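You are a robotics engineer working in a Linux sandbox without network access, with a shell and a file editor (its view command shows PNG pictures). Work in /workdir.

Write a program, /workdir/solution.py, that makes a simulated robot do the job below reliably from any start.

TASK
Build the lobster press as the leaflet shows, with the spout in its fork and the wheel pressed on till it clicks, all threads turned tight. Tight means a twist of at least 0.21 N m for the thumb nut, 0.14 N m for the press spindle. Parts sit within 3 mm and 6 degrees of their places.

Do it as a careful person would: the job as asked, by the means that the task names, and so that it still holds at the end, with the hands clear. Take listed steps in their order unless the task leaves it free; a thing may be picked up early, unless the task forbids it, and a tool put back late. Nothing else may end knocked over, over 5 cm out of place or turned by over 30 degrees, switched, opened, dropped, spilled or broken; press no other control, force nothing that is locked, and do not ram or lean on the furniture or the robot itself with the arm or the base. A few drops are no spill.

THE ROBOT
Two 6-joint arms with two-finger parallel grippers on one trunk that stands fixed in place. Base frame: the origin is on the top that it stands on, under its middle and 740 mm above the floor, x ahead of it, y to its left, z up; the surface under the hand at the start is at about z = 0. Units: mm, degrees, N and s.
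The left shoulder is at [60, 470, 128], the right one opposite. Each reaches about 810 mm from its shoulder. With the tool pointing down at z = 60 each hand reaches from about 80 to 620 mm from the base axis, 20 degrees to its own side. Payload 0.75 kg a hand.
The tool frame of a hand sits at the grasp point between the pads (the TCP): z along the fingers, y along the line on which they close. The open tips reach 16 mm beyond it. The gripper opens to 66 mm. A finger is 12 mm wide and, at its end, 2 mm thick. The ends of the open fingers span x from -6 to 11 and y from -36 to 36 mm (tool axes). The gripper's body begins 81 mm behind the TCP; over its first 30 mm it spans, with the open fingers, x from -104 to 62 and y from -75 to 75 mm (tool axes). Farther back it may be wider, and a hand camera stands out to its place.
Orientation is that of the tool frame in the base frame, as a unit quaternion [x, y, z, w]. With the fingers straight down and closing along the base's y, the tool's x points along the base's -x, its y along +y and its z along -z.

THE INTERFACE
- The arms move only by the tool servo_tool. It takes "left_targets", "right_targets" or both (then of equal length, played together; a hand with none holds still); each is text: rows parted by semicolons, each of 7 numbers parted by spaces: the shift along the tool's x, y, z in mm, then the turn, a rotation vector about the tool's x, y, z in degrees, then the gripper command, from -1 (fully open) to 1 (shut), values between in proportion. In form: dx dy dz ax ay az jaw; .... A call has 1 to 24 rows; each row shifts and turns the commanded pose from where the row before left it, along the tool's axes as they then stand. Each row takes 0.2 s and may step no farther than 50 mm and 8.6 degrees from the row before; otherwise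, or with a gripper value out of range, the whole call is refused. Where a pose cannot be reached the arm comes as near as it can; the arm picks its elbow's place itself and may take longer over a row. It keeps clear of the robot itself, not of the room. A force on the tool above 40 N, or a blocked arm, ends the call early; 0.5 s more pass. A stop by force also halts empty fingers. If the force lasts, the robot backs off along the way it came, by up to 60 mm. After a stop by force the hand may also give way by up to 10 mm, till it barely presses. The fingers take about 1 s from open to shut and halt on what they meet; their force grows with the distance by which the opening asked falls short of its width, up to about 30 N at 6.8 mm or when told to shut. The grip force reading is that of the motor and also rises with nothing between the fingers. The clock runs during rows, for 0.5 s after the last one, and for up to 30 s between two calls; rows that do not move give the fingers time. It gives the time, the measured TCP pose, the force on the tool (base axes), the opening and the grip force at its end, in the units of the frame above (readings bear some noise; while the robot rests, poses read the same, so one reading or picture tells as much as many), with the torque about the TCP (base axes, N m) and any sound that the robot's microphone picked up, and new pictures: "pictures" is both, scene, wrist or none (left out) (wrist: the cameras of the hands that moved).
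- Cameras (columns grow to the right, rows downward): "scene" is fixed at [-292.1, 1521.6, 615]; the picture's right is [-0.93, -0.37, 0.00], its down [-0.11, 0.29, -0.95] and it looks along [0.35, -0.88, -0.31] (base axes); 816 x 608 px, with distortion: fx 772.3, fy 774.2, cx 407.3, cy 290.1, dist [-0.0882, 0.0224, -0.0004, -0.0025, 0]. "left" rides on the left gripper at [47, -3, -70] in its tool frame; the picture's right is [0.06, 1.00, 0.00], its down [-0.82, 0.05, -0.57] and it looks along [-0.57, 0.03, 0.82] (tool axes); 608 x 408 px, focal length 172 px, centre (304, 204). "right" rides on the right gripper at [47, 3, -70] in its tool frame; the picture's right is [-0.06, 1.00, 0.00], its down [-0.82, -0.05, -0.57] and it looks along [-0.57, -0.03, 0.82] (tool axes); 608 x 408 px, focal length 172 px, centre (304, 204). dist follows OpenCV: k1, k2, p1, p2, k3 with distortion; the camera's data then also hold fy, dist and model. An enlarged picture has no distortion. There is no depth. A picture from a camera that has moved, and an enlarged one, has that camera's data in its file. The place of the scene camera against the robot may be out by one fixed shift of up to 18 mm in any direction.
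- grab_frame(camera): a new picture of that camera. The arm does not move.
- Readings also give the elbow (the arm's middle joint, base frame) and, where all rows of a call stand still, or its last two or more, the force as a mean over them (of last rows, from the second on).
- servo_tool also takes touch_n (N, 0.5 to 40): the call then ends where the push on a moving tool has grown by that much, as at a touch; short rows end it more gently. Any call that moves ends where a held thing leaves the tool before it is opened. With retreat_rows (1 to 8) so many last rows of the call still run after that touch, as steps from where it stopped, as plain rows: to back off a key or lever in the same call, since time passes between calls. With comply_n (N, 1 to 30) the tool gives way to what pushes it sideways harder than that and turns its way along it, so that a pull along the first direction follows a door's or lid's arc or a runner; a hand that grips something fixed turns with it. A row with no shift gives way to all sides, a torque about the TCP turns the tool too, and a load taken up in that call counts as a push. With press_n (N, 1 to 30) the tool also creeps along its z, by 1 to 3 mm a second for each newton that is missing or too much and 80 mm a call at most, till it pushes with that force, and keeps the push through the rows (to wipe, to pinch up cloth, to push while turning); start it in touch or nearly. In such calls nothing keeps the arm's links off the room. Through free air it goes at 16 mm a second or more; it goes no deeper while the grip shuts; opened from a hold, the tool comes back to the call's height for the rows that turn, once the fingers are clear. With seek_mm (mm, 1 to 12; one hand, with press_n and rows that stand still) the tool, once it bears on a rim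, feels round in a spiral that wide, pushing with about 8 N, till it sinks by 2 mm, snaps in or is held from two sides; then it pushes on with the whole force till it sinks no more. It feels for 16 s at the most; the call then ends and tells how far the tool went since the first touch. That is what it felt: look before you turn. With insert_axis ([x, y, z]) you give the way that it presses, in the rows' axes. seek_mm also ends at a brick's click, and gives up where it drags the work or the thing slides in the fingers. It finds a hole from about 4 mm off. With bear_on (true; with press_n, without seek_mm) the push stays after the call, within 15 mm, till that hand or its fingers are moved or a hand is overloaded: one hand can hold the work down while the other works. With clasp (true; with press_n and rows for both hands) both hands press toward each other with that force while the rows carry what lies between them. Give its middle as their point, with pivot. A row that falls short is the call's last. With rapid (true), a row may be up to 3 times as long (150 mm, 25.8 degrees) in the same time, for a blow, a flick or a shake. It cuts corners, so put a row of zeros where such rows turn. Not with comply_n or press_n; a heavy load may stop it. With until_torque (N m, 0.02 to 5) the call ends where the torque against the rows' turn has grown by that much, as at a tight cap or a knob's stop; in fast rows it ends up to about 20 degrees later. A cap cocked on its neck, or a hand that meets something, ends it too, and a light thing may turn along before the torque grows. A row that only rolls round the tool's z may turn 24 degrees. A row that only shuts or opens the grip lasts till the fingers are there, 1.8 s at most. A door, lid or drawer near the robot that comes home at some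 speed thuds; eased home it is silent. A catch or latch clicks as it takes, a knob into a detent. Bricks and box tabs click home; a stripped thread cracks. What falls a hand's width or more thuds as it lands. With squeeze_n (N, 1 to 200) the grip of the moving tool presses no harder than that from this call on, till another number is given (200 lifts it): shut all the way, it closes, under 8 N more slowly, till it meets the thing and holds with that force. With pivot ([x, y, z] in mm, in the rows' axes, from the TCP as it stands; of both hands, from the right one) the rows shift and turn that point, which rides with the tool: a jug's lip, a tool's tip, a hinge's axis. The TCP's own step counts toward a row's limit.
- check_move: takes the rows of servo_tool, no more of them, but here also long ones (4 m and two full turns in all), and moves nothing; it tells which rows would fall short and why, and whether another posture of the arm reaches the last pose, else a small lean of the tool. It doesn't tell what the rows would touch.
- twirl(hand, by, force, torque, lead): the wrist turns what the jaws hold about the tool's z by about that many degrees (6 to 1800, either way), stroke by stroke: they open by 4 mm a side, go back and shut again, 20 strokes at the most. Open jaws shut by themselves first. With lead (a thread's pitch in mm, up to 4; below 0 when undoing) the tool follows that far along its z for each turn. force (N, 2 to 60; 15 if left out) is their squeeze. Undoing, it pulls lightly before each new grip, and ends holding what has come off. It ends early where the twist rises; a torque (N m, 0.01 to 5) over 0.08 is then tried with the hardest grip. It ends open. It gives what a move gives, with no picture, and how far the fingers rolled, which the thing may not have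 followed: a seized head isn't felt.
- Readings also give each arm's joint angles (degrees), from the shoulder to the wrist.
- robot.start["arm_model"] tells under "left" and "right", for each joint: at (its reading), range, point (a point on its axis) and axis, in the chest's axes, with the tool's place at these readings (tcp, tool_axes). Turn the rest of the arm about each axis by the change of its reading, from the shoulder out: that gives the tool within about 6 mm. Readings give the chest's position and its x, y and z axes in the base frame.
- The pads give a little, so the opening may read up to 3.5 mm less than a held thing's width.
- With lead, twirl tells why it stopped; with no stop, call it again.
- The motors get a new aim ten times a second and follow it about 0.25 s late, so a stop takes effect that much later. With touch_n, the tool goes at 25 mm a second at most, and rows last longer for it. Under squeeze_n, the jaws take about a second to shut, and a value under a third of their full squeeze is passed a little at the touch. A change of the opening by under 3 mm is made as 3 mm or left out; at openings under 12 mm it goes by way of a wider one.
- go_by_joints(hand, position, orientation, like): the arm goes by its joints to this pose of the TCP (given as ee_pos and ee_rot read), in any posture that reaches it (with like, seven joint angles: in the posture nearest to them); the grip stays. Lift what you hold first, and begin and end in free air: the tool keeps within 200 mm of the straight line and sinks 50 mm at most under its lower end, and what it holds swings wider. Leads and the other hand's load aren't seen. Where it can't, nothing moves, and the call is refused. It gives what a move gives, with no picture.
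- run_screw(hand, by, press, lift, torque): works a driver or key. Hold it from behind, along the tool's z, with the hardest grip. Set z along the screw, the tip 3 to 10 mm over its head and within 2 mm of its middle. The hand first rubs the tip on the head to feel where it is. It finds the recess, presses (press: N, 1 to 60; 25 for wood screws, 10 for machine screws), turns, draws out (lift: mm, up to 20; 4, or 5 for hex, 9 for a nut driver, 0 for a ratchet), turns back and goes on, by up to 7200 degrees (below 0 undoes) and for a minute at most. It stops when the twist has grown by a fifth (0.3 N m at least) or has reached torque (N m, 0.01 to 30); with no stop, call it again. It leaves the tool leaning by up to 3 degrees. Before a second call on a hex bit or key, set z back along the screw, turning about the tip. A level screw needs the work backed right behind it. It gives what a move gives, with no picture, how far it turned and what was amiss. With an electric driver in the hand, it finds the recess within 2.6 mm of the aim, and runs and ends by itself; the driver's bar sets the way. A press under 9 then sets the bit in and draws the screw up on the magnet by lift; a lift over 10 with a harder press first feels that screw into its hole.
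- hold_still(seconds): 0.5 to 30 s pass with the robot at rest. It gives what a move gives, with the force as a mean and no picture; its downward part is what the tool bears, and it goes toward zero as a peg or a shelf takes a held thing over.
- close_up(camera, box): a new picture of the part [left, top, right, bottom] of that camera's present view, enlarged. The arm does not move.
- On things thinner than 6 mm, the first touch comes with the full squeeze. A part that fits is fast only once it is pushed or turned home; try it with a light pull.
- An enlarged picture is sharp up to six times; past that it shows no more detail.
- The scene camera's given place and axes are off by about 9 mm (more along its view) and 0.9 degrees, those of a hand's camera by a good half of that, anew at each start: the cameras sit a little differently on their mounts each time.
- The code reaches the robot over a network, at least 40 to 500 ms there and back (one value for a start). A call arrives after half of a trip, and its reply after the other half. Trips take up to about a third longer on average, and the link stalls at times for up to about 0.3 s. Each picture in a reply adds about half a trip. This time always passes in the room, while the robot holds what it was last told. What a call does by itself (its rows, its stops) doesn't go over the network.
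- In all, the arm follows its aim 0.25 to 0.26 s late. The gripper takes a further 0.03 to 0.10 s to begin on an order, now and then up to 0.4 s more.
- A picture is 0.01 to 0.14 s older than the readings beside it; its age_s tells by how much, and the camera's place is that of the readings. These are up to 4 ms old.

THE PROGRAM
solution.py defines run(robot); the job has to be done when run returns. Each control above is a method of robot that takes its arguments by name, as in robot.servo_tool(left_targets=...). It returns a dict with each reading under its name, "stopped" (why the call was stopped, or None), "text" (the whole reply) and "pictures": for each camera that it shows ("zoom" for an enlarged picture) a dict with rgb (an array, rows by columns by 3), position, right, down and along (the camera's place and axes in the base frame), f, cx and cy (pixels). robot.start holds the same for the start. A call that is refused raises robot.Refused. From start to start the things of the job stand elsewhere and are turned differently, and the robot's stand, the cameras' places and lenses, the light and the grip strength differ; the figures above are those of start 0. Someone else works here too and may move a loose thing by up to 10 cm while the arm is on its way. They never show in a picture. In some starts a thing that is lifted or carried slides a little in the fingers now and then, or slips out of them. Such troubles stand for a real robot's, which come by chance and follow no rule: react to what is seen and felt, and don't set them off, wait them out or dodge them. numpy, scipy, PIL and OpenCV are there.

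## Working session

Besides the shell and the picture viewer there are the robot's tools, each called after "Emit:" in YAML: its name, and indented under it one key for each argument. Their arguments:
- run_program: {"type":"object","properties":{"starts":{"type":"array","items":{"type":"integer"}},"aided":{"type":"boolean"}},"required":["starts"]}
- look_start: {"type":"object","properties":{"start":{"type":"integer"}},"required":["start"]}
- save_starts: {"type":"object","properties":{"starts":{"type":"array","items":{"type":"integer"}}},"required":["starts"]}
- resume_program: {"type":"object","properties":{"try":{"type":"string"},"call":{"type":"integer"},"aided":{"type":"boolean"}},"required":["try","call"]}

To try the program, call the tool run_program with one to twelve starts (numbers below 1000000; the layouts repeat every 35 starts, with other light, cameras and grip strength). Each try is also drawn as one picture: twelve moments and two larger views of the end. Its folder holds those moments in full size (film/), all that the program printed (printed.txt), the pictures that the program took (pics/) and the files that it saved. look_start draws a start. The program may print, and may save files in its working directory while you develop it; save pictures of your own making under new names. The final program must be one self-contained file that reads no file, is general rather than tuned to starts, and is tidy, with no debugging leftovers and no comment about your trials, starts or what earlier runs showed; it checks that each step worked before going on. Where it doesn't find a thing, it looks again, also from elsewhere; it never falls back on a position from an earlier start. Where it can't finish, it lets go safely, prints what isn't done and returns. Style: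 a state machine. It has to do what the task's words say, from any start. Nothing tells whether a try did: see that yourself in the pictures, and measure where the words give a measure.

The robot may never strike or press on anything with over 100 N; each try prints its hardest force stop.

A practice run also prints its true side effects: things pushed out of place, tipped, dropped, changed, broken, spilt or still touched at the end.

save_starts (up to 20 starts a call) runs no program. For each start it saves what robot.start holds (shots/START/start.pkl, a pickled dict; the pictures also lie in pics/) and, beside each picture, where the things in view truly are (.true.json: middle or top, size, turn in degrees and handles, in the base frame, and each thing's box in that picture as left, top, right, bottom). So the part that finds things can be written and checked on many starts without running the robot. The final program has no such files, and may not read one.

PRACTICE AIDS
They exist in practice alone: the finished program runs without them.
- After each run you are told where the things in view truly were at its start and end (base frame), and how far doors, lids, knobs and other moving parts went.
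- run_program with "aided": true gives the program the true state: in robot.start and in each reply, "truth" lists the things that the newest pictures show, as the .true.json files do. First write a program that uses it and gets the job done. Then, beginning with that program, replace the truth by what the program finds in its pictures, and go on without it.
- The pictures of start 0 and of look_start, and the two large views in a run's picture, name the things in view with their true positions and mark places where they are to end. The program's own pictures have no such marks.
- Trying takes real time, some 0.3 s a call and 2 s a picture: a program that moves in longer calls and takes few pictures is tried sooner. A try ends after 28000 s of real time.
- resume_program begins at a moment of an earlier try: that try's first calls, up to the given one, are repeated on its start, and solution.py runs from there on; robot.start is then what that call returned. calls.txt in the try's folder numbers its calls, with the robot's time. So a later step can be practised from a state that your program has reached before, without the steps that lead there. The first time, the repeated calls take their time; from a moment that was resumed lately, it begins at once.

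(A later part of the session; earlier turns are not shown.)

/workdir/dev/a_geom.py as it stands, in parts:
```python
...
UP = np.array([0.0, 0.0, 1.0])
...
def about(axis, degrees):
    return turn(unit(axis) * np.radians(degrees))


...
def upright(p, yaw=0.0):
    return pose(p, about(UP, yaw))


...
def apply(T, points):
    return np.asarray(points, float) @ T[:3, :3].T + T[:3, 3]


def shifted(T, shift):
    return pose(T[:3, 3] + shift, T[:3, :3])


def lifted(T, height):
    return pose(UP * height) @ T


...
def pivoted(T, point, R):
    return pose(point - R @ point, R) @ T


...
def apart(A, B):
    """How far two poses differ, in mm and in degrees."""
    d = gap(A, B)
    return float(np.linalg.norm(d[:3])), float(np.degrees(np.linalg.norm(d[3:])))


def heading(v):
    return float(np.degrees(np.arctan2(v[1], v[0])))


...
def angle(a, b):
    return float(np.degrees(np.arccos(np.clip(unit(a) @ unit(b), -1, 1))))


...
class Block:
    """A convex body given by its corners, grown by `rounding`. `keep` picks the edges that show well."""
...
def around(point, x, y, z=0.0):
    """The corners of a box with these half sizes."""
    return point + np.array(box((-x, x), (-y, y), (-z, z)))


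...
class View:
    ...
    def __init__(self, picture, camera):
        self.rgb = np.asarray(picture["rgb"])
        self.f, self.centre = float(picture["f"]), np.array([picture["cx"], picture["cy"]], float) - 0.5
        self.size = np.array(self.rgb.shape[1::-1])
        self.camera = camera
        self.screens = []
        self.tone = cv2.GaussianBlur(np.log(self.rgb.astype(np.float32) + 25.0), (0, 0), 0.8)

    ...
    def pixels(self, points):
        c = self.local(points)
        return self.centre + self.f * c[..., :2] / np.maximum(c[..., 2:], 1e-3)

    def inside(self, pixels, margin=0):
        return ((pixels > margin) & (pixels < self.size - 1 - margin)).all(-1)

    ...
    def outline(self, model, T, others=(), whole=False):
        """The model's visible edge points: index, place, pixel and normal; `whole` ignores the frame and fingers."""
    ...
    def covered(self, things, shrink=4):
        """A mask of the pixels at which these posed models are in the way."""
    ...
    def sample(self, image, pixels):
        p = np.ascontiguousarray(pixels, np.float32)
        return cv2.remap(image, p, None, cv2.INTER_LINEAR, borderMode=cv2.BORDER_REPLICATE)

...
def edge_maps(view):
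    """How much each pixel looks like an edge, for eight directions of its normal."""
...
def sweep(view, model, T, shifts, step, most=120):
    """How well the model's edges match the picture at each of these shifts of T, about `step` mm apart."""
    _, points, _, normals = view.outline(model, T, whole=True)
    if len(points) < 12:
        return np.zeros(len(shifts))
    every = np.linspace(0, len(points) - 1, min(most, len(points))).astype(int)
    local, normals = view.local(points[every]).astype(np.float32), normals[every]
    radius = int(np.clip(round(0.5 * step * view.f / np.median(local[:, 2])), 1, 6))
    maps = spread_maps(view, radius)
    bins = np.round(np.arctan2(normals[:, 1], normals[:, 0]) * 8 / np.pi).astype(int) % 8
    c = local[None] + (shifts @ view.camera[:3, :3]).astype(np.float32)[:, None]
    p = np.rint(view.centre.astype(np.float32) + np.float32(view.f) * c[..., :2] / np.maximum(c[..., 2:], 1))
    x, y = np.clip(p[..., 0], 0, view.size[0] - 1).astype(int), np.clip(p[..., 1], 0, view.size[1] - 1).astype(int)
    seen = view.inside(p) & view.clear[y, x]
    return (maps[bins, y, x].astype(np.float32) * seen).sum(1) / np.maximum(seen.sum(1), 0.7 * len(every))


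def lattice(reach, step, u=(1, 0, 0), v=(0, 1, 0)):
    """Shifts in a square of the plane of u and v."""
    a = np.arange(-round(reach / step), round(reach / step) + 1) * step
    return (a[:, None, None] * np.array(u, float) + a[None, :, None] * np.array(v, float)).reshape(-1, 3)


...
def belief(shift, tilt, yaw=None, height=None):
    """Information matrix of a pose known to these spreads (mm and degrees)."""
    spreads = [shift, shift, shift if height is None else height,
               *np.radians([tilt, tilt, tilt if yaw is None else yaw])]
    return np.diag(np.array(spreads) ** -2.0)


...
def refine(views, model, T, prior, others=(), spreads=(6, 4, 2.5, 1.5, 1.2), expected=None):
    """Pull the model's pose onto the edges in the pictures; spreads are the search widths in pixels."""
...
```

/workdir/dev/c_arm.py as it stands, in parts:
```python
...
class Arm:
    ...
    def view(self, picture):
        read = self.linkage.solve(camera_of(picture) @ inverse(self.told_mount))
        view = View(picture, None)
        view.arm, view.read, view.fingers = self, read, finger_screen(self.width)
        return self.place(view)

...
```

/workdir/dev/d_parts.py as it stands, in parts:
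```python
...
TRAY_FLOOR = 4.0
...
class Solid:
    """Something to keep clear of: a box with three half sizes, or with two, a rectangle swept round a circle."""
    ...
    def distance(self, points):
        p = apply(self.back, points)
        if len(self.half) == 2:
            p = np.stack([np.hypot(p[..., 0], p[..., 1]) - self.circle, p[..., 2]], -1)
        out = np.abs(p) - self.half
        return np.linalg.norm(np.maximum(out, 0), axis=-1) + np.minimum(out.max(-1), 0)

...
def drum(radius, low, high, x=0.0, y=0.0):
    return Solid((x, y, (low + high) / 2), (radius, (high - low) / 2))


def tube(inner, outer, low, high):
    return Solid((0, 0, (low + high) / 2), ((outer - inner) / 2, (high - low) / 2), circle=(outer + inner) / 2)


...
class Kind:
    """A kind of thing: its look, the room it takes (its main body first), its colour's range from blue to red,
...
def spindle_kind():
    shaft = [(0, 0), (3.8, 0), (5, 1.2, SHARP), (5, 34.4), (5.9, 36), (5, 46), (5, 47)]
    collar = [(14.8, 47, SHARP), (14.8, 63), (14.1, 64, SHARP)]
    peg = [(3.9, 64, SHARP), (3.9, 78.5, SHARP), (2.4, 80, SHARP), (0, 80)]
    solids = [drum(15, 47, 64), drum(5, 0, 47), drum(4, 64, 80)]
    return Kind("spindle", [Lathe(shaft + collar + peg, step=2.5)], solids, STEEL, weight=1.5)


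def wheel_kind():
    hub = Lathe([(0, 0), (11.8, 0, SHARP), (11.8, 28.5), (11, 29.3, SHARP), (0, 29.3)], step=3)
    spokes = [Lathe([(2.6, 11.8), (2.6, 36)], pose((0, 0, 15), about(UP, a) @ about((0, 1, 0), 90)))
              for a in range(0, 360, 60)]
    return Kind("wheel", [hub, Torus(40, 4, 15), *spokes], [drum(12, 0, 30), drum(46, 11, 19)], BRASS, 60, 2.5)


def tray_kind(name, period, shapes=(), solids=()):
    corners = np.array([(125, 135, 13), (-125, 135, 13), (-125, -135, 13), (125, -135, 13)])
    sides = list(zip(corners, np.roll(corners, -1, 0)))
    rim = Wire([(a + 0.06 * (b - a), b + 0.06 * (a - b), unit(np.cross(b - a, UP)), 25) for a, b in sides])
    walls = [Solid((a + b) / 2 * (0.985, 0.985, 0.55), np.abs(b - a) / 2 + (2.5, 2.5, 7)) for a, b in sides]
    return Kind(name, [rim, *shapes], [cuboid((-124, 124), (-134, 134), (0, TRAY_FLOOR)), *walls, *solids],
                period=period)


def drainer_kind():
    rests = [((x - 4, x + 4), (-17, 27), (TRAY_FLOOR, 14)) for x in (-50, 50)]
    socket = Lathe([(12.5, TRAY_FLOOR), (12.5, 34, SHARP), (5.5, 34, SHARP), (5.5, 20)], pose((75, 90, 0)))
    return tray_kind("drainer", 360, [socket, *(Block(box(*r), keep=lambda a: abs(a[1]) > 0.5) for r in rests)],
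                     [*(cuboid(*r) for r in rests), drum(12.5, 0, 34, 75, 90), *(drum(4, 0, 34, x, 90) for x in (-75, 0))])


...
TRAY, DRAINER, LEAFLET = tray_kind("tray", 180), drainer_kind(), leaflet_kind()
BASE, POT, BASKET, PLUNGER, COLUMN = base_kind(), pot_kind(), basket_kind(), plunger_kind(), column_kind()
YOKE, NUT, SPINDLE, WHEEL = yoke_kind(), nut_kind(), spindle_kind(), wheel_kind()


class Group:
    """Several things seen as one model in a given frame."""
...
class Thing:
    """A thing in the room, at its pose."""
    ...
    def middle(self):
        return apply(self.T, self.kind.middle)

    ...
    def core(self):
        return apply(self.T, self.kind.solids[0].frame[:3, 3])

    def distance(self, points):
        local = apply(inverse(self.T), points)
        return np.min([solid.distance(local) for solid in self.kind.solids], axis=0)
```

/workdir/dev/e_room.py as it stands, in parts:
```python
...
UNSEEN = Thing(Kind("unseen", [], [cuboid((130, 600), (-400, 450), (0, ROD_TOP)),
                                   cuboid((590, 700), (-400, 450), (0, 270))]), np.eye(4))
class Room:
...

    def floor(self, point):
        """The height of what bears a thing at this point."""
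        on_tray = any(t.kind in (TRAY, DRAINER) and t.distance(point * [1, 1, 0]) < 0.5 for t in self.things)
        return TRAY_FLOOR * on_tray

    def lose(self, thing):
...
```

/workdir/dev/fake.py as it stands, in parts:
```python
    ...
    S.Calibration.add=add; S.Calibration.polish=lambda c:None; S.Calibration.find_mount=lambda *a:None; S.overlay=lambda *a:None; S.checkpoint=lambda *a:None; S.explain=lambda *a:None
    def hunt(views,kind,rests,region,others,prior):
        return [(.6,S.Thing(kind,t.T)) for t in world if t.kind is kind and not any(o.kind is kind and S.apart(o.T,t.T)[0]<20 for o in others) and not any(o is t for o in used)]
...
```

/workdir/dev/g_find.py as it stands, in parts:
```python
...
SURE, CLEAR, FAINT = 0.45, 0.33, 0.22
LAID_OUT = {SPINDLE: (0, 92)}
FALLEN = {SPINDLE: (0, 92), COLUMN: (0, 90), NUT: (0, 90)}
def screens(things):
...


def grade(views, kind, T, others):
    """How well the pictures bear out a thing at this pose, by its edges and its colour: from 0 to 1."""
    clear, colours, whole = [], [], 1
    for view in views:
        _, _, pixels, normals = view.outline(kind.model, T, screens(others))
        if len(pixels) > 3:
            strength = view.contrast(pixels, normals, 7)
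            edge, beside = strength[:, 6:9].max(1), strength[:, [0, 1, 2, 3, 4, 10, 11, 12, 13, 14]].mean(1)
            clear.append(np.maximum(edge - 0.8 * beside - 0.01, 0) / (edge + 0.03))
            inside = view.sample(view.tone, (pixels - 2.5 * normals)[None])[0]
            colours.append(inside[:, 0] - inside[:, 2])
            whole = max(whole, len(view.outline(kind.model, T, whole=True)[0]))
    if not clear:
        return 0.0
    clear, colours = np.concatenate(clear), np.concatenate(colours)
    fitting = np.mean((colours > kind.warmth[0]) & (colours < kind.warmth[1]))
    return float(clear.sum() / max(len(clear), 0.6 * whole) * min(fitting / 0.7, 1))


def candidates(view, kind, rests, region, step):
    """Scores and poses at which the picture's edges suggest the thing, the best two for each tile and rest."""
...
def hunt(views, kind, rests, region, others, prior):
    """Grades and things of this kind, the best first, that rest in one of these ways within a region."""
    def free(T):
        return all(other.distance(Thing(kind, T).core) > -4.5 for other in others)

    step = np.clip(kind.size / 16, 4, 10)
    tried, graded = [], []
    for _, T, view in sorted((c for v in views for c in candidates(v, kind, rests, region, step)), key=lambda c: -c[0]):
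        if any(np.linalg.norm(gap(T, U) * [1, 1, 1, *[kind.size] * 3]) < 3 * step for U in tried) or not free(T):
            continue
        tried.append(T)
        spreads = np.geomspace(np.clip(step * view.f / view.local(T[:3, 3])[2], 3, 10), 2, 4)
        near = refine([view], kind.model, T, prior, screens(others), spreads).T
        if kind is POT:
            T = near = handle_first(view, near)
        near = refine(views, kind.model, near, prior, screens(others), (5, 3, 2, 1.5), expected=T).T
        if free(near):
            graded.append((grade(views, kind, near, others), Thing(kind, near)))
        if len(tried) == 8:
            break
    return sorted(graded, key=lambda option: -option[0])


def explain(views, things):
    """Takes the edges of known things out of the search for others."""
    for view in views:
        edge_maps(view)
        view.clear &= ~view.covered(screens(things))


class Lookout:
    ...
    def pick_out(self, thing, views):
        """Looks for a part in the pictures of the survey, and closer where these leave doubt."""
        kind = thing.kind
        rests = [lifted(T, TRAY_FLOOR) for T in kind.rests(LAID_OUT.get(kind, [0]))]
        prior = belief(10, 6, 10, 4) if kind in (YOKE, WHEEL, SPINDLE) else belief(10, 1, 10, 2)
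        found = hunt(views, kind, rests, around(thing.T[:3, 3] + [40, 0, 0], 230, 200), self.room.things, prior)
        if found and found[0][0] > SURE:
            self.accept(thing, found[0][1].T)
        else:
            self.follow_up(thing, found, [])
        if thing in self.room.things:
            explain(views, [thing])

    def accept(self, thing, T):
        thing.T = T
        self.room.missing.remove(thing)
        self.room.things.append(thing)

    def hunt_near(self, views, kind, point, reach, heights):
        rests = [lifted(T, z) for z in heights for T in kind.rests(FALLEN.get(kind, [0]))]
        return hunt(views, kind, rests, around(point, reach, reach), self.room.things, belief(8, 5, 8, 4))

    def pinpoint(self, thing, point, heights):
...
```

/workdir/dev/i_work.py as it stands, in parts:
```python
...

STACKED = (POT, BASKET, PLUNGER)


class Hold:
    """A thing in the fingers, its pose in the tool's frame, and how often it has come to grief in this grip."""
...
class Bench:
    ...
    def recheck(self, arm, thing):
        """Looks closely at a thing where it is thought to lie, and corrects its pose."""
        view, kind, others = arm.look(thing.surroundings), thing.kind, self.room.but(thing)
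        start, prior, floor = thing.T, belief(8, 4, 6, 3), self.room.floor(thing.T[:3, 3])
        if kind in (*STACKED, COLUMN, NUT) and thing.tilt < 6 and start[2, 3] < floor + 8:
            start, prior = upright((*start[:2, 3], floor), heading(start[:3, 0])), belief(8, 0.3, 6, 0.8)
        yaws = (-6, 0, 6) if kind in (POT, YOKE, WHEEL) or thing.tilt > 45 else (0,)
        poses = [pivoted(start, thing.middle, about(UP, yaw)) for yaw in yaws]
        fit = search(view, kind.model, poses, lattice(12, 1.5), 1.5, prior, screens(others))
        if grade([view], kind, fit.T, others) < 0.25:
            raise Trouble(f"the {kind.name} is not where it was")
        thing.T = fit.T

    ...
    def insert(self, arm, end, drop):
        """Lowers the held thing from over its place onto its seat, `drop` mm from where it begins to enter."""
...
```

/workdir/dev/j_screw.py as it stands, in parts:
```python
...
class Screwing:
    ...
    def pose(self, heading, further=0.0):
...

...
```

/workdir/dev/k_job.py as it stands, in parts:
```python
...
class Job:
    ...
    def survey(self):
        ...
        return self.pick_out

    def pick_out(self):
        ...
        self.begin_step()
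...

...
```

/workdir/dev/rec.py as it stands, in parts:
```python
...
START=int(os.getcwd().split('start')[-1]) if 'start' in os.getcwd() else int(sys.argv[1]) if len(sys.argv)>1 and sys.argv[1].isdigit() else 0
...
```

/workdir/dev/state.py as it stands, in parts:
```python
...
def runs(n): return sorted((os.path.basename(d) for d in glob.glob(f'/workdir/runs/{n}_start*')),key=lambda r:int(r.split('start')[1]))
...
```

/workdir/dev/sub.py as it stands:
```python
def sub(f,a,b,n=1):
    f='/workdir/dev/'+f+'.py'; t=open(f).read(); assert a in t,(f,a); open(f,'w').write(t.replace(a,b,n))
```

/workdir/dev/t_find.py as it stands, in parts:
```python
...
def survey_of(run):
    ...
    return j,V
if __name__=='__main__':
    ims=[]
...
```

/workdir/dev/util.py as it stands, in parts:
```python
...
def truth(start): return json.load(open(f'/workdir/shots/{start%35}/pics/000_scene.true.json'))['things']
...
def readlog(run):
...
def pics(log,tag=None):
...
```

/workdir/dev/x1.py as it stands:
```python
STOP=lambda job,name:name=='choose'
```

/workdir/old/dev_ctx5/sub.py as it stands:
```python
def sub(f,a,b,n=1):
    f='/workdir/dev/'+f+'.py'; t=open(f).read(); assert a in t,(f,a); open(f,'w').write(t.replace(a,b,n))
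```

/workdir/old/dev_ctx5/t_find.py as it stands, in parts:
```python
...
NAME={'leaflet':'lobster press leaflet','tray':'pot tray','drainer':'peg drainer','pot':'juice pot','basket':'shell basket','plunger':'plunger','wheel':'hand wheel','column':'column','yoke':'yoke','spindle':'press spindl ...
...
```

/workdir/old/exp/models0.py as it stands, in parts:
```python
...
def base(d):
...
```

View /workdir/v/a.png

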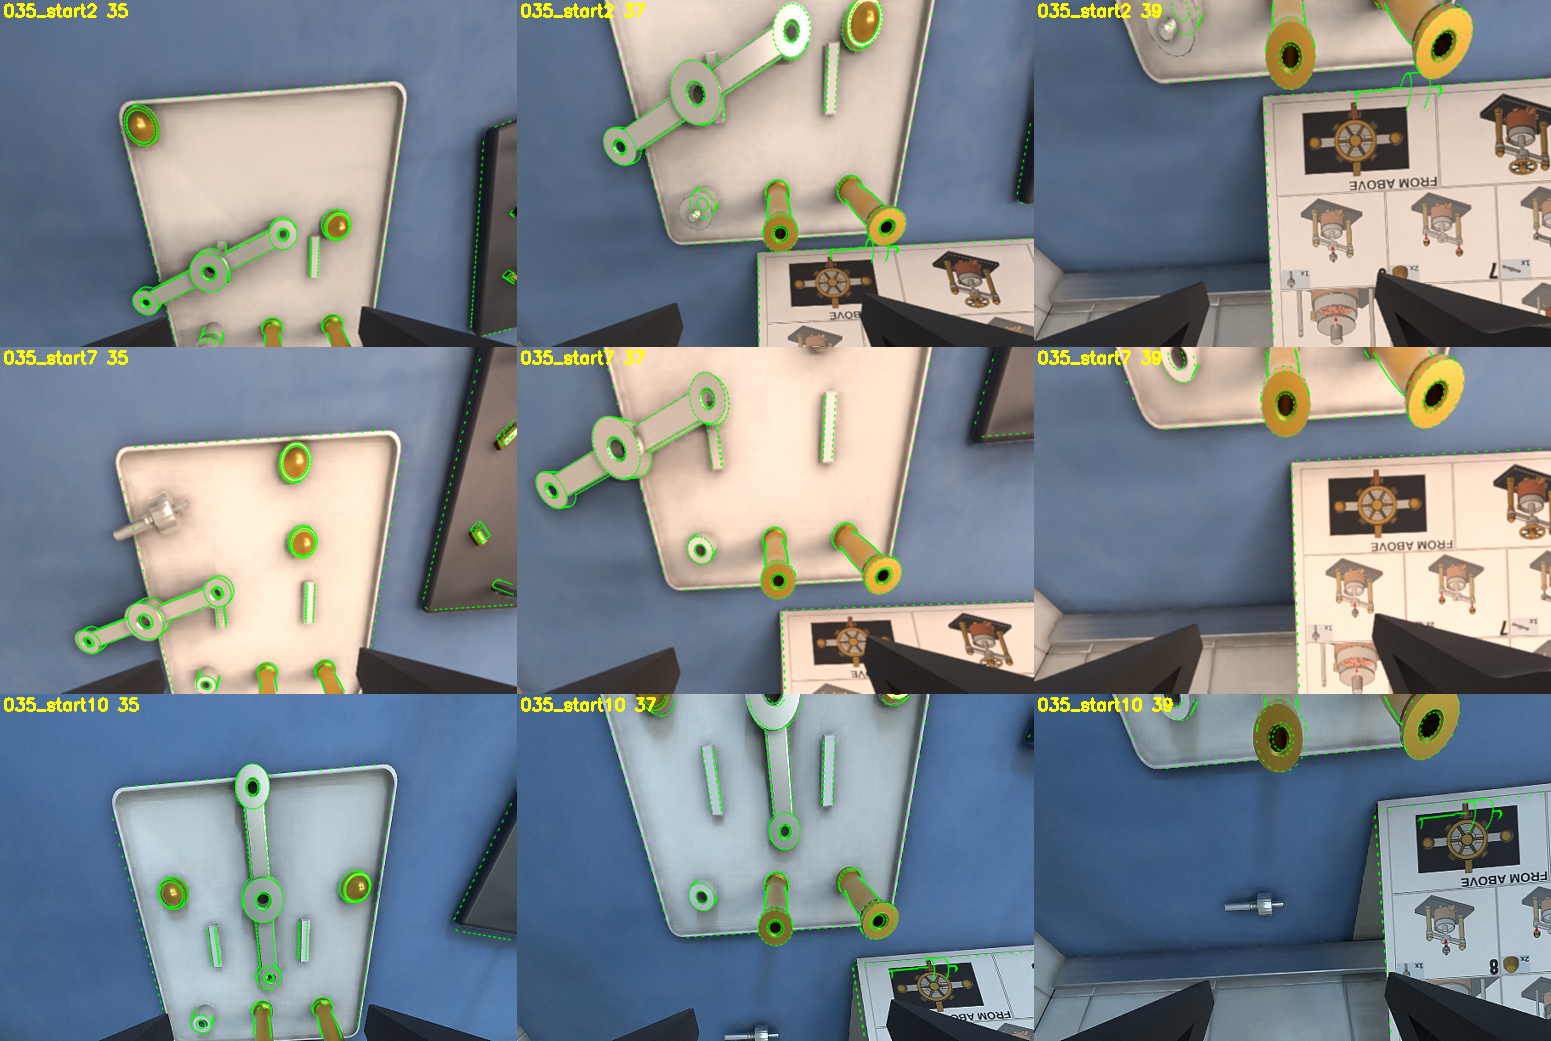

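```bash
cd /workdir; cat > /tmp/d.py <<'P'
import sys; sys.path.insert(0,'/workdir/dev')
from t_find import *
import g_find
for r,T in (('035_start2',pose((453,-275,4))),('035_start7',pose((281,-302,19),about(UP,107)@about((0,1,0),90))@pose((0,0,-40)))):
    j,V=survey_of(r); V=[v for v in V if v.tag=='survey' and v.arm.name=='right'][:3]; others=[t for t in j.room.things if t.kind is not SPINDLE]; explain(V,others)
    f=refine(V,SPINDLE.model,T,belief(10,6,10,4),screens(others),(8,5,3,2,1.5)); print(f.T[:3,3],f.share,grade(V,SPINDLE,f.T,others))
    w=SPINDLE.warmth; SPINDLE.warmth=(-9,9); print(' no colour',grade(V,SPINDLE,f.T,others)); SPINDLE.warmth=w
    rests=[lifted(U,4) for U in SPINDLE.rests((0,92))]
    C=sorted((c for v in V for c in candidates(v,SPINDLE,rests,around((400,-200,0),230,200),4)),key=lambda c:-c[0])
    for i,c in enumerate(C[:400]):
        th=Thing(SPINDLE,c[1]); d=np.linalg.norm(th.core-Thing(SPINDLE,f.T).core)
        if i<6 or d<8 and angle(c[1][:3,2],f.T[:3,2])<12: print('  ',i,round(c[0],3),th.core.round(),th.tilt,c[2].call,d.round())
for r in runs('035'):
    j,V=survey_of(r); out=[]
    for a in j.room.arms:
        tr=[t for t in j.room.things if t.kind is (TRAY if a.name=='left' else DRAINER)][0]; vs=[v for v in V if v.tag=='survey' and v.arm is a][:2]
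        P=apply(tr.T,lattice(100,20)); c=np.vstack([v.sample(v.tone,v.pixels(P)[v.inside(v.pixels(P))][None])[0] for v in vs]); out.append(np.median(c[:,0]-c[:,2]))
        P=apply(j.bench.base.T,lattice(30,10)+UP*22); v=a.view([p for p in pics(readlog(r),'calibrate') if p['cam']==a.name][1]); c=v.sample(v.tone,v.pixels(P)[None])[0]; out.append(np.median(c[:,0]-c[:,2]))
    print(r,np.array(out))
P
python3 /tmp/d.py
```

```text
[ 452.47 -273.41    3.27] 0.7352941176470589 0.44913116097450256
 no colour 0.44913116097450256
   0 0.396 [ 490. -111.   19.] 92.0 37 172.0
   1 0.379 [417. -71.  19.] 92.0 35 211.0
   2 0.318 [ 502. -125.   19.] 92.0 39 163.0
   3 0.317 [493. -99.  19.] 92.0 37 184.0
   4 0.315 [ 502. -163.   19.] 92.0 39 128.0
   5 0.299 [ 486. -293.   19.] 92.0 37 55.0
   114 0.187 [ 454. -277.   60.] 0.0 37 3.0
   134 0.183 [ 454. -277.   60.] 0.0 39 3.0
[ 292.52 -341.44   18.64] 0.5675675675675675 0.35946571826934814
 no colour 0.35946571826934814
   0 0.365 [413. -75.  19.] 92.0 35 252.0
   1 0.339 [ 506. -115.   19.] 92.0 37 286.0
   2 0.308 [ 482. -297.   19.] 92.0 39 205.0
   3 0.307 [382.  17.  19.] 92.0 35 322.0
   4 0.305 [ 224. -289.   19.] 92.0 35 54.0
   5 0.299 [ 490. -289.   19.] 92.0 37 212.0
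   19 0.253 [ 280. -286.   19.] 92.0 35 4.0
   48 0.222 [ 283. -286.   19.] 92.0 35 6.0
   99 0.194 [ 277. -291.   19.] 92.0 35 4.0
   145 0.178 [ 282. -287.   19.] 92.0 35 4.0
035_start0 [ 0.03 -0.06  0.02 -0.03]
035_start1 [0.15 0.04 0.06 0.  ]
035_start2 [ 0.03 -0.06  0.14  0.08]
035_start3 [ 0.04 -0.07 -0.04 -0.09]
035_start4 [ 0.09 -0.03  0.08  0.03]
035_start5 [ 0.09 -0.03  0.05  0.01]
035_start6 [-0.01 -0.15 -0.04 -0.07]
035_start7 [0.19 0.08 0.2  0.16]
035_start8 [ 0.01 -0.11  0.04  0.  ]
035_start9 [ 0.06 -0.03  0.05 -0.01]
035_start10 [ 0.04 -0.07 -0.12 -0.13]
035_start11 [ 0.01 -0.08  0.01 -0.04]
```

```bash
cd /workdir/dev; python3 - <<'P'
import sys; sys.path.insert(0,'/workdir/dev')
from util import *
import collections
D=collections.defaultdict(list)
for s in range(35):
    for t in truth(s): D[t['name']].append([*t['centre'],t['tilt']])
for k,v in D.items(): print(k,np.min(v,0),np.max(v,0))
from sub import sub
sub('d_parts',"""    return Kind(name, [rim, *shapes], [""","""    sheets = [Block(around((a + b) / 2 * (0.983, 0.984, 0.48), *(np.abs(b - a) / 2 + (1.8, 1.8, 6.2))), step=999)
              for a, b in sides]
    return Kind(name, [rim, *sheets, *shapes], [""")
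sub('d_parts',"drum(12.5, 0, 34, 75, 90), *(drum(4, 0, 34, x, 90) for x in (-75, 0))])","tube(6, 12.5, 0, 34, 75, 90), *pegs])")
sub('d_parts',"""    return tray_kind("drainer",""","""    pegs = [drum(4, 0, 34, x, 90) for x in (-75, 0)]
    return tray_kind("drainer",""")
sub('d_parts',"""def tube(inner, outer, low, high):
    return Solid((0, 0, (low""","""def tube(inner, outer, low, high, x=0.0, y=0.0):
    return Solid((x, y, (low""")
sub('g_find',"""    def free(T):
        return all(other.distance(Thing(kind, T).core) > -4.5 for other in others)

    step = np.clip(kind.size / 16, 4, 10)
    tried, graded = [], []
    for _, T, view in sorted((c for v in views for c in candidates(v, kind, rests, region, step)), key=lambda c: -c[0]):
""","""    def free(T):
        thing = Thing(kind, T)
        return all(other.distance(thing.core) > -4.5 and other.distance(thing.skin).min() > -9 for other in others)

    step = np.clip(kind.size / 16, 4, 10)
    tried, graded = [], []
    for _, T, view in sorted((c for v in views for c in candidates(v, kind, rests, region, step)), key=lambda c: -c[0]):
""")
sub('g_find',"""        if len(tried) == 8:
""","""        if len(tried) >= (6 if any(mark > SURE for mark, _ in graded) else 20):
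""")
sub('g_find',"""    return sorted(graded, key=lambda option: -option[0])
""","""    return best_first(graded)
""")
sub('g_find',"""def hunt(views""","""def best_first(graded):
    return sorted(graded, key=lambda option: -option[0])


def hunt(views""")
sub('g_find',"""        rests = [lifted(T, TRAY_FLOOR) for T in kind.rests(LAID_OUT.get(kind, [0]))]
        prior = belief(10, 6, 10, 4) if kind in (YOKE, WHEEL, SPINDLE) else belief(10, 1, 10, 2)
        found = hunt(views, kind, rests, around(thing.T[:3, 3] + [40, 0, 0], 230, 200), self.room.things, prior)
""","""        prior = belief(10, 1, 10, 2) if kind in STANDING else belief(10, 6, 10, 4)
        region = around(thing.T[:3, 3] + [70, 0, 0], 260, 200)
        found = self.hunt_in(views, kind, region, LAID_OUT.get(kind, [0]), [TRAY_FLOOR], prior)
""")
sub('g_find',"""    def hunt_near(self, views, kind, point, reach, heights):
        rests = [lifted(T, z) for z in heights for T in kind.rests(FALLEN.get(kind, [0]))]
        return hunt(views, kind, rests, around(point, reach, reach), self.room.things, belief(8, 5, 8, 4))
""","""    def hunt_in(self, views, kind, region, tilts, heights, prior):
        rests = [[lifted(T, z) for z in heights for T in kind.rests([tilt])] for tilt in tilts]
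        return best_first(option for alike in rests for option in hunt(views, kind, alike, region, self.room.things, prior))

    def hunt_near(self, views, kind, point, reach, heights):
        return self.hunt_in(views, kind, around(point, reach, reach), FALLEN.get(kind, [0]), heights, belief(8, 5, 8, 4))
""")
sub('g_find',"""        thing.T = T
        self.room.missing""","""        thing.T = T
        self.room.stand(thing)
        self.room.missing""")
sub('e_room',"""    def floor(self, point):
        \"\"\"The height of what bears a thing at this point.\"\"\"
        on_tray = any(t.kind in (TRAY, DRAINER) and t.distance(point * [1, 1, 0]) < 0.5 for t in self.things)
        return TRAY_FLOOR * on_tray
""","""    def stand(self, thing):
        \"\"\"Sets a flat-footed thing upright on what bears it, if its pose is nearly that; tells whether it is.\"\"\"
        foot = thing.middle * [1, 1, 0]
        floor = TRAY_FLOOR * any(t.kind in (TRAY, DRAINER) and t.distance(foot) < 0.5 for t in self.things)
        T = upright((0, 0, floor), heading(thing.T[:3, 0]))
        T = shifted(T, foot - apply(T, thing.kind.middle) * [1, 1, 0])
        shift, degrees = apart(T, thing.T)
        standing = thing.kind in STANDING and shift < 9 and degrees < (20 if thing.kind is NUT else 7)
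        thing.T = T if standing else thing.T
        return standing
""")
sub('d_parts',"""spindle_kind(), wheel_kind()
""","""spindle_kind(), wheel_kind()
STACKED = (POT, BASKET, PLUNGER)
STANDING = (*STACKED, COLUMN, NUT)
""")
sub('i_work',"""STACKED = (POT, BASKET, PLUNGER)


""","")
sub('i_work',"""        start, prior, floor = thing.T, belief(8, 4, 6, 3), self.room.floor(thing.T[:3, 3])
        if kind in (*STACKED, COLUMN, NUT) and thing.tilt < 6 and start[2, 3] < floor + 8:
            start, prior = upright((*start[:2, 3], floor), heading(start[:3, 0])), belief(8, 0.3, 6, 0.8)
""","""        prior = belief(8, 0.3, 6, 0.8) if self.room.stand(thing) else belief(8, 4, 6, 3)
""")
sub('i_work',"pivoted(start, thing.middle","pivoted(thing.T, thing.middle")
P
cat >> t_find.py <<'P'
def redo(r):
    import g_find
    j,V=survey_of(r); s=int(r.split('start')[1]); room=j.room; room.things=[room.things[0],UNSEEN,j.bench.base]; room.missing=[]; L=j.lookout; out=[]; t0=time.time()
    def overview(arm,yaw):
        vs=[v for v in V if v.tag=='survey' and v.arm is arm]; return vs[:3],vs[3:4]
    L.overview=overview; L.follow_up=lambda th,found,rej:(out.__setitem__(-1,out[-1]+' ?'),L.accept(th,found[0][1].T))
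    hi=L.hunt_in
    def hunt_in(views,kind,*a):
        f=hi(views,kind,*a); C=[np.array(t['centre']) for t in truth(s) if NAME.get(t['name']) is kind]; ok=[min(np.linalg.norm(th.middle-c) for c in C)<13 for g,th in f]
        g=max([g for (g,_),o in zip(f,ok) if o],default=0); b=max([g for (g,_),o in zip(f,ok) if not o],default=0)
        out.append(f"{kind.name[:3]} {g*100:.0f}/{b*100:.0f}"+(' BAD' if b>=g else '')); return f
    L.hunt_in=hunt_in
    for th,views in L.survey(0): L.pick_out(th,views)
    print(s,f'{time.time()-t0:.0f}s',len(room.things),' | '.join(out),flush=True)
P
python3 - <<'P'
t=open('/workdir/dev/t_find.py').read(); i=t.index("if __name__"); k=t.index("def redo")
open('/workdir/dev/t_find.py','w').write(t[:i]+t[k:]+t[i:k].replace("if __name__=='__main__':","if __name__=='__main__' and sys.argv[1]=='redo': redo(sys.argv[2])\nelif __name__=='__main__':"))
P
cd ..; ls runs | grep ^035 | xargs -P2 -n1 python3 dev/t_find.py redo | sort -n
```

```text
press base [235.  32.  92.   0.] [370. 120.  92.   0.]
juice pot [267. 329.  35.   0.] [325. 399.  36.   1.]
shell basket [262. 208.  46.   0.] [317. 280.  46.   0.]
plunger [417. 352.  25.   0.] [451. 404.  25.   0.]
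column [ 309. -210.   72.    0.] [ 464. -103.   72.    0.]
yoke [ 279. -330.   15.    0.] [409. -76.  25.  20.]
thumb nut [ 214. -340.   14.    0.] [543. -59.  18.   0.]
press spindle [ 209. -365.   15.    0.] [645. -42.  44.  95.]
hand wheel [395. 201.  16.   0.] [460. 286.  20.   8.]
peg drainer [ 356. -208.   17.    0.] [ 382. -177.   17.    0.]
pot tray [333. 282.   8.   0.] [363. 344.   8.   0.]
lobster press leaflet [613. -17. 133.   0.] [632. 153. 133.   0.]
smoker tray [ 243. -275. -183.    0.] [ 243. -275. -183.    0.]
smoker lid [ 158. -275. -166.    0.] [ 158. -275. -166.    0.]
0 27s 15 col 76/20 | col 72/20 | yok 68/23 | nut 56/0 | nut 55/0 | spi 46/30 | pot 45/11 | bas 45/44 | whe 60/12 | plu 61/23
1 28s 15 col 73/23 | col 71/23 | yok 70/23 | nut 55/0 | nut 52/0 | spi 61/34 | pot 62/14 | bas 57/27 | whe 63/0 | plu 61/18
2 31s 15 col 73/2 | col 69/2 | yok 66/28 | nut 53/1 | nut 30/46 BAD | spi 45/44 ? | pot 40/12 ? | bas 42/40 ? | whe 61/10 | plu 58/23
3 27s 15 col 67/4 | col 42/11 ? | yok 65/32 | nut 58/0 | nut 57/0 | spi 46/25 | pot 55/13 | bas 55/35 | whe 59/13 | plu 56/25
4 30s 15 col 75/27 | col 73/27 | yok 67/40 | nut 52/0 | nut 39/1 ? | spi 47/35 | pot 59/15 | bas 57/33 | whe 62/12 | plu 64/24
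5 29s 15 col 67/6 | col 63/6 | yok 71/24 | nut 59/0 | nut 55/0 | spi 52/37 | pot 60/14 | bas 55/33 | whe 64/12 | plu 62/25
6 28s 15 col 69/38 | col 63/38 | yok 75/39 | nut 60/0 | nut 48/0 | spi 65/33 | pot 56/12 | bas 44/30 ? | whe 61/9 | plu 60/27
7 29s 15 col 65/23 | col 65/23 | yok 60/27 | nut 54/0 | nut 45/0 | spi 35/32 ? | pot 63/11 | bas 56/36 | whe 65/11 | plu 63/23
8 29s 15 col 72/10 | col 70/10 | yok 69/25 | nut 59/0 | nut 55/0 | spi 62/36 | pot 51/11 | bas 41/33 ? | whe 60/15 | plu 64/21
9 29s 15 col 72/33 | col 69/33 | yok 64/29 | nut 61/0 | nut 48/0 | spi 54/28 | pot 51/15 | bas 50/31 | whe 59/0 | plu 68/27
10 29s 15 col 60/3 | col 49/5 | yok 63/33 | nut 62/0 | nut 57/0 | spi 48/25 | pot 54/15 | bas 52/23 | whe 65/0 | plu 59/18
11 28s 15 col 72/4 | col 69/4 | yok 67/37 | nut 60/0 | nut 60/0 | spi 54/32 | pot 58/14 | bas 52/33 | whe 62/12 | plu 62/26
```

```bash
cd /workdir; python3 - <<'P'
import sys; sys.path.insert(0,'/workdir/dev')
from sub import sub
sub('t_find',"""+(' BAD' if b>=g else ''))""","""+(' BAD' if b>=g else '')+(str([(th.middle.round(),round(th.tilt)) for (g,th),o in zip(f,ok) if g==b][0]).replace('array','') if b>.31 else ''))""")
P
ls runs | grep '^035_start[02578]$' | xargs -P2 -n1 python3 dev/t_find.py redo | sort -n
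```

```text
0 29s 15 col 76/20 | col 72/20 | yok 68/23 | nut 56/0 | nut 55/0 | spi 46/30 | pot 45/11 | bas 45/44(([277., 385.,  44.]), 1) | whe 60/12 | plu 61/23
2 33s 15 col 73/2 | col 69/2 | yok 66/28 | nut 53/1 | nut 30/46 BAD(([491., -69.,  18.]), 0) | spi 45/44(([ 561., -225.,   18.]), 94) ? | pot 40/12 ? | bas 42/40(([320., 382.,  48.]), 1) ? | whe 61/10 | plu 58/23
5 28s 15 col 67/6 | col 63/6 | yok 71/24 | nut 59/0 | nut 55/0 | spi 52/37(([491., -85.,  21.]), 90) | pot 60/14 | bas 55/33(([428., 280.,  50.]), 2) | whe 64/12 | plu 62/25
7 29s 15 col 65/23 | col 65/23 | yok 60/27 | nut 54/0 | nut 45/0 | spi 35/32(([ 301., -318.,   19.]), 94) ? | pot 63/11 | bas 56/36(([419., 238.,  44.]), 3) | whe 65/11 | plu 63/23
8 28s 15 col 72/10 | col 70/10 | yok 69/25 | nut 59/0 | nut 55/0 | spi 62/36(([ 437., -274.,   43.]), 5) | pot 51/11 | bas 41/33(([261., 240.,  46.]), 0) ? | whe 60/15 | plu 64/21
```

```bash
cd /workdir; python3 - <<'P'
import sys; sys.path.insert(0,'/workdir/dev')
from sub import sub
sub('a_geom',"""        self.screens = []
""","""        self.screens, self.explained = [], np.zeros(self.rgb.shape[:2], bool)
""")
sub('a_geom',"""view.clear[y, x]
""","""view.clear[y, x] & ~view.explained[y, x]
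""")
sub('g_find',"""        edge_maps(view)
        view.clear &= ~view.covered(screens(things))
""","""        view.explained |= view.covered(screens(things))
""")
sub('g_find',"""        _, _, pixels, normals = view.outline(kind.model, T, screens(others))
        if len(pixels) > 3:
""","""        _, _, pixels, normals = view.outline(kind.model, T, screens(others))
        own = ~view.explained[pixels[:, 1].astype(int), pixels[:, 0].astype(int)]
        pixels, normals = pixels[own], normals[own]
        if len(pixels) > 3:
""")
P
ls runs | grep '^035' | xargs -P2 -n1 python3 dev/t_find.py redo | sort -n
```

```text
0 31s 15 col 75/20 | col 69/20 | yok 68/23 | nut 57/0 | nut 55/0 | spi 44/31 ? | pot 51/13 | bas 43/38(([405., 261.,  47.]), 1) ? | whe 60/18 | plu 62/24
1 30s 15 col 73/23 | col 71/23 | yok 70/22 | nut 55/0 | nut 52/0 | spi 62/37(([ 283., -301.,   44.]), 3) | pot 62/18 | bas 49/28 | whe 63/0 | plu 62/16
2 31s 15 col 72/2 | col 69/2 | yok 67/29 | nut 53/1 | nut 30/0 ? | spi 53/21 | pot 46/13 | bas 41/36(([456., 263.,  44.]), 2) ? | whe 62/11 | plu 60/23
3 29s 15 col 68/4 | col 42/15 ? | yok 65/33(([281., -99.,  18.]), 2) | nut 57/0 | nut 56/0 | spi 46/34(([532., -62.,  17.]), 94) | pot 55/17 | bas 55/30 | whe 59/22 | plu 56/23
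4 31s 15 col 75/26 | col 74/26 | yok 67/45(([291., -76.,  19.]), 4) | nut 52/0 | nut 38/1 ? | spi 46/26 | pot 60/24 | bas 53/35(([432., 276.,  49.]), 2) | whe 62/18 | plu 64/23
5 28s 15 col 66/9 | col 62/9 | yok 70/24 | nut 60/0 | nut 55/0 | spi 53/31 | pot 60/20 | bas 51/35(([428., 280.,  50.]), 2) | whe 64/19 | plu 63/24
6 28s 15 col 61/38(([ 289., -191.,   72.]), 0) | col 54/38(([ 289., -191.,   72.]), 0) | yok 77/33(([ 286., -103.,   18.]), 4) | nut 60/0 | nut 48/0 | spi 67/27 | pot 57/18 | bas 46/31(([438., 276.,  49.]), 1) | whe 61/12 | plu 59/23
7 30s 15 col 64/29 | col 64/29 | yok 60/32(([ 386., -327.,   14.]), 3) | nut 52/0 | nut 45/0 | spi 33/19 ? | pot 63/17 | bas 55/37(([419., 238.,  44.]), 3) | whe 65/18 | plu 66/23
8 30s 15 col 72/10 | col 71/10 | yok 68/25 | nut 60/0 | nut 55/0 | spi 63/41(([ 314., -318.,   44.]), 2) | pot 51/15 | bas 39/35(([261., 240.,  46.]), 0) ? | whe 60/15 | plu 65/21
9 29s 15 col 71/38(([ 253., -187.,   71.]), 1) | col 62/38(([ 253., -187.,   71.]), 1) | yok 64/30 | nut 62/0 | nut 48/0 | spi 53/28 | pot 53/15 | bas 48/34(([430., 237.,  44.]), 1) | whe 61/0 | plu 67/27
10 25s 15 col 53/2 | col 43/15 ? | yok 61/37(([ 226., -202.,   16.]), 2) | nut 62/0 | nut 56/0 | spi 48/38(([532., -17.,  19.]), 92) | pot 54/14 | bas 48/20 | whe 66/0 | plu 60/20
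11 25s 15 col 70/4 | col 63/4 | yok 66/44(([305., -58.,  18.]), 5) | nut 60/0 | nut 55/0 | spi 50/30 | pot 58/21 | bas 51/33(([453., 272.,  44.]), 1) | whe 62/14 | plu 63/25
```

```bash
cd /workdir; python3 - <<'P'
import sys; sys.path.insert(0,'/workdir/dev')
from sub import sub
sub('g_find',"(POT, BASKET, WHEEL, PLUNGER)),","(POT, WHEEL, PLUNGER, BASKET)),")
P
echo "STOP=lambda job,name:job.robot.t>1900 or job.failures>5" > dev/x1.py; dev/b.sh x1; python3 dev/fake.py 3 0.02 | tail -12
```

```text
The press is built.
END #484 t 1000 cpu 15
```

```bash
cd /workdir; (timeout 200 python3 dev/fake.py 4 0.15 | tail -12 ) & timeout 200 python3 dev/fake.py 5 0.08 | tail -12; wait
```

```text
!! TROUBLE #249 carry: a part slipped out of the right hand
!! TROUBLE #265 take: a part slipped out of the right hand
!! TROUBLE #343 carry: a part slipped out of the right hand
!! TROUBLE #369 carry: a part slipped out of the right hand
!! TROUBLE #411 carry: a part slipped out of the right hand
!! TROUBLE #673 take: a part slipped out of the left hand
!! TROUBLE #694 carry: a part slipped out of the left hand
!! TROUBLE #712 carry: a part slipped out of the left hand
!! TROUBLE #734 carry: a part slipped out of the left hand
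!! TROUBLE #750 take: a part slipped out of the left hand
!! TROUBLE #766 take: a part slipped out of the left hand

take: a part slipped out of the left hand
carry: a part slipped out of the right hand
set_down: a part slipped out of the right hand
The press is built.
!! TROUBLE #58 take: a part slipped out of the left hand
!! TROUBLE #136 carry: a part slipped out of the right hand
!! TROUBLE #198 set_down: a part slipped out of the right hand
END #527 t 1077 cpu 21
```

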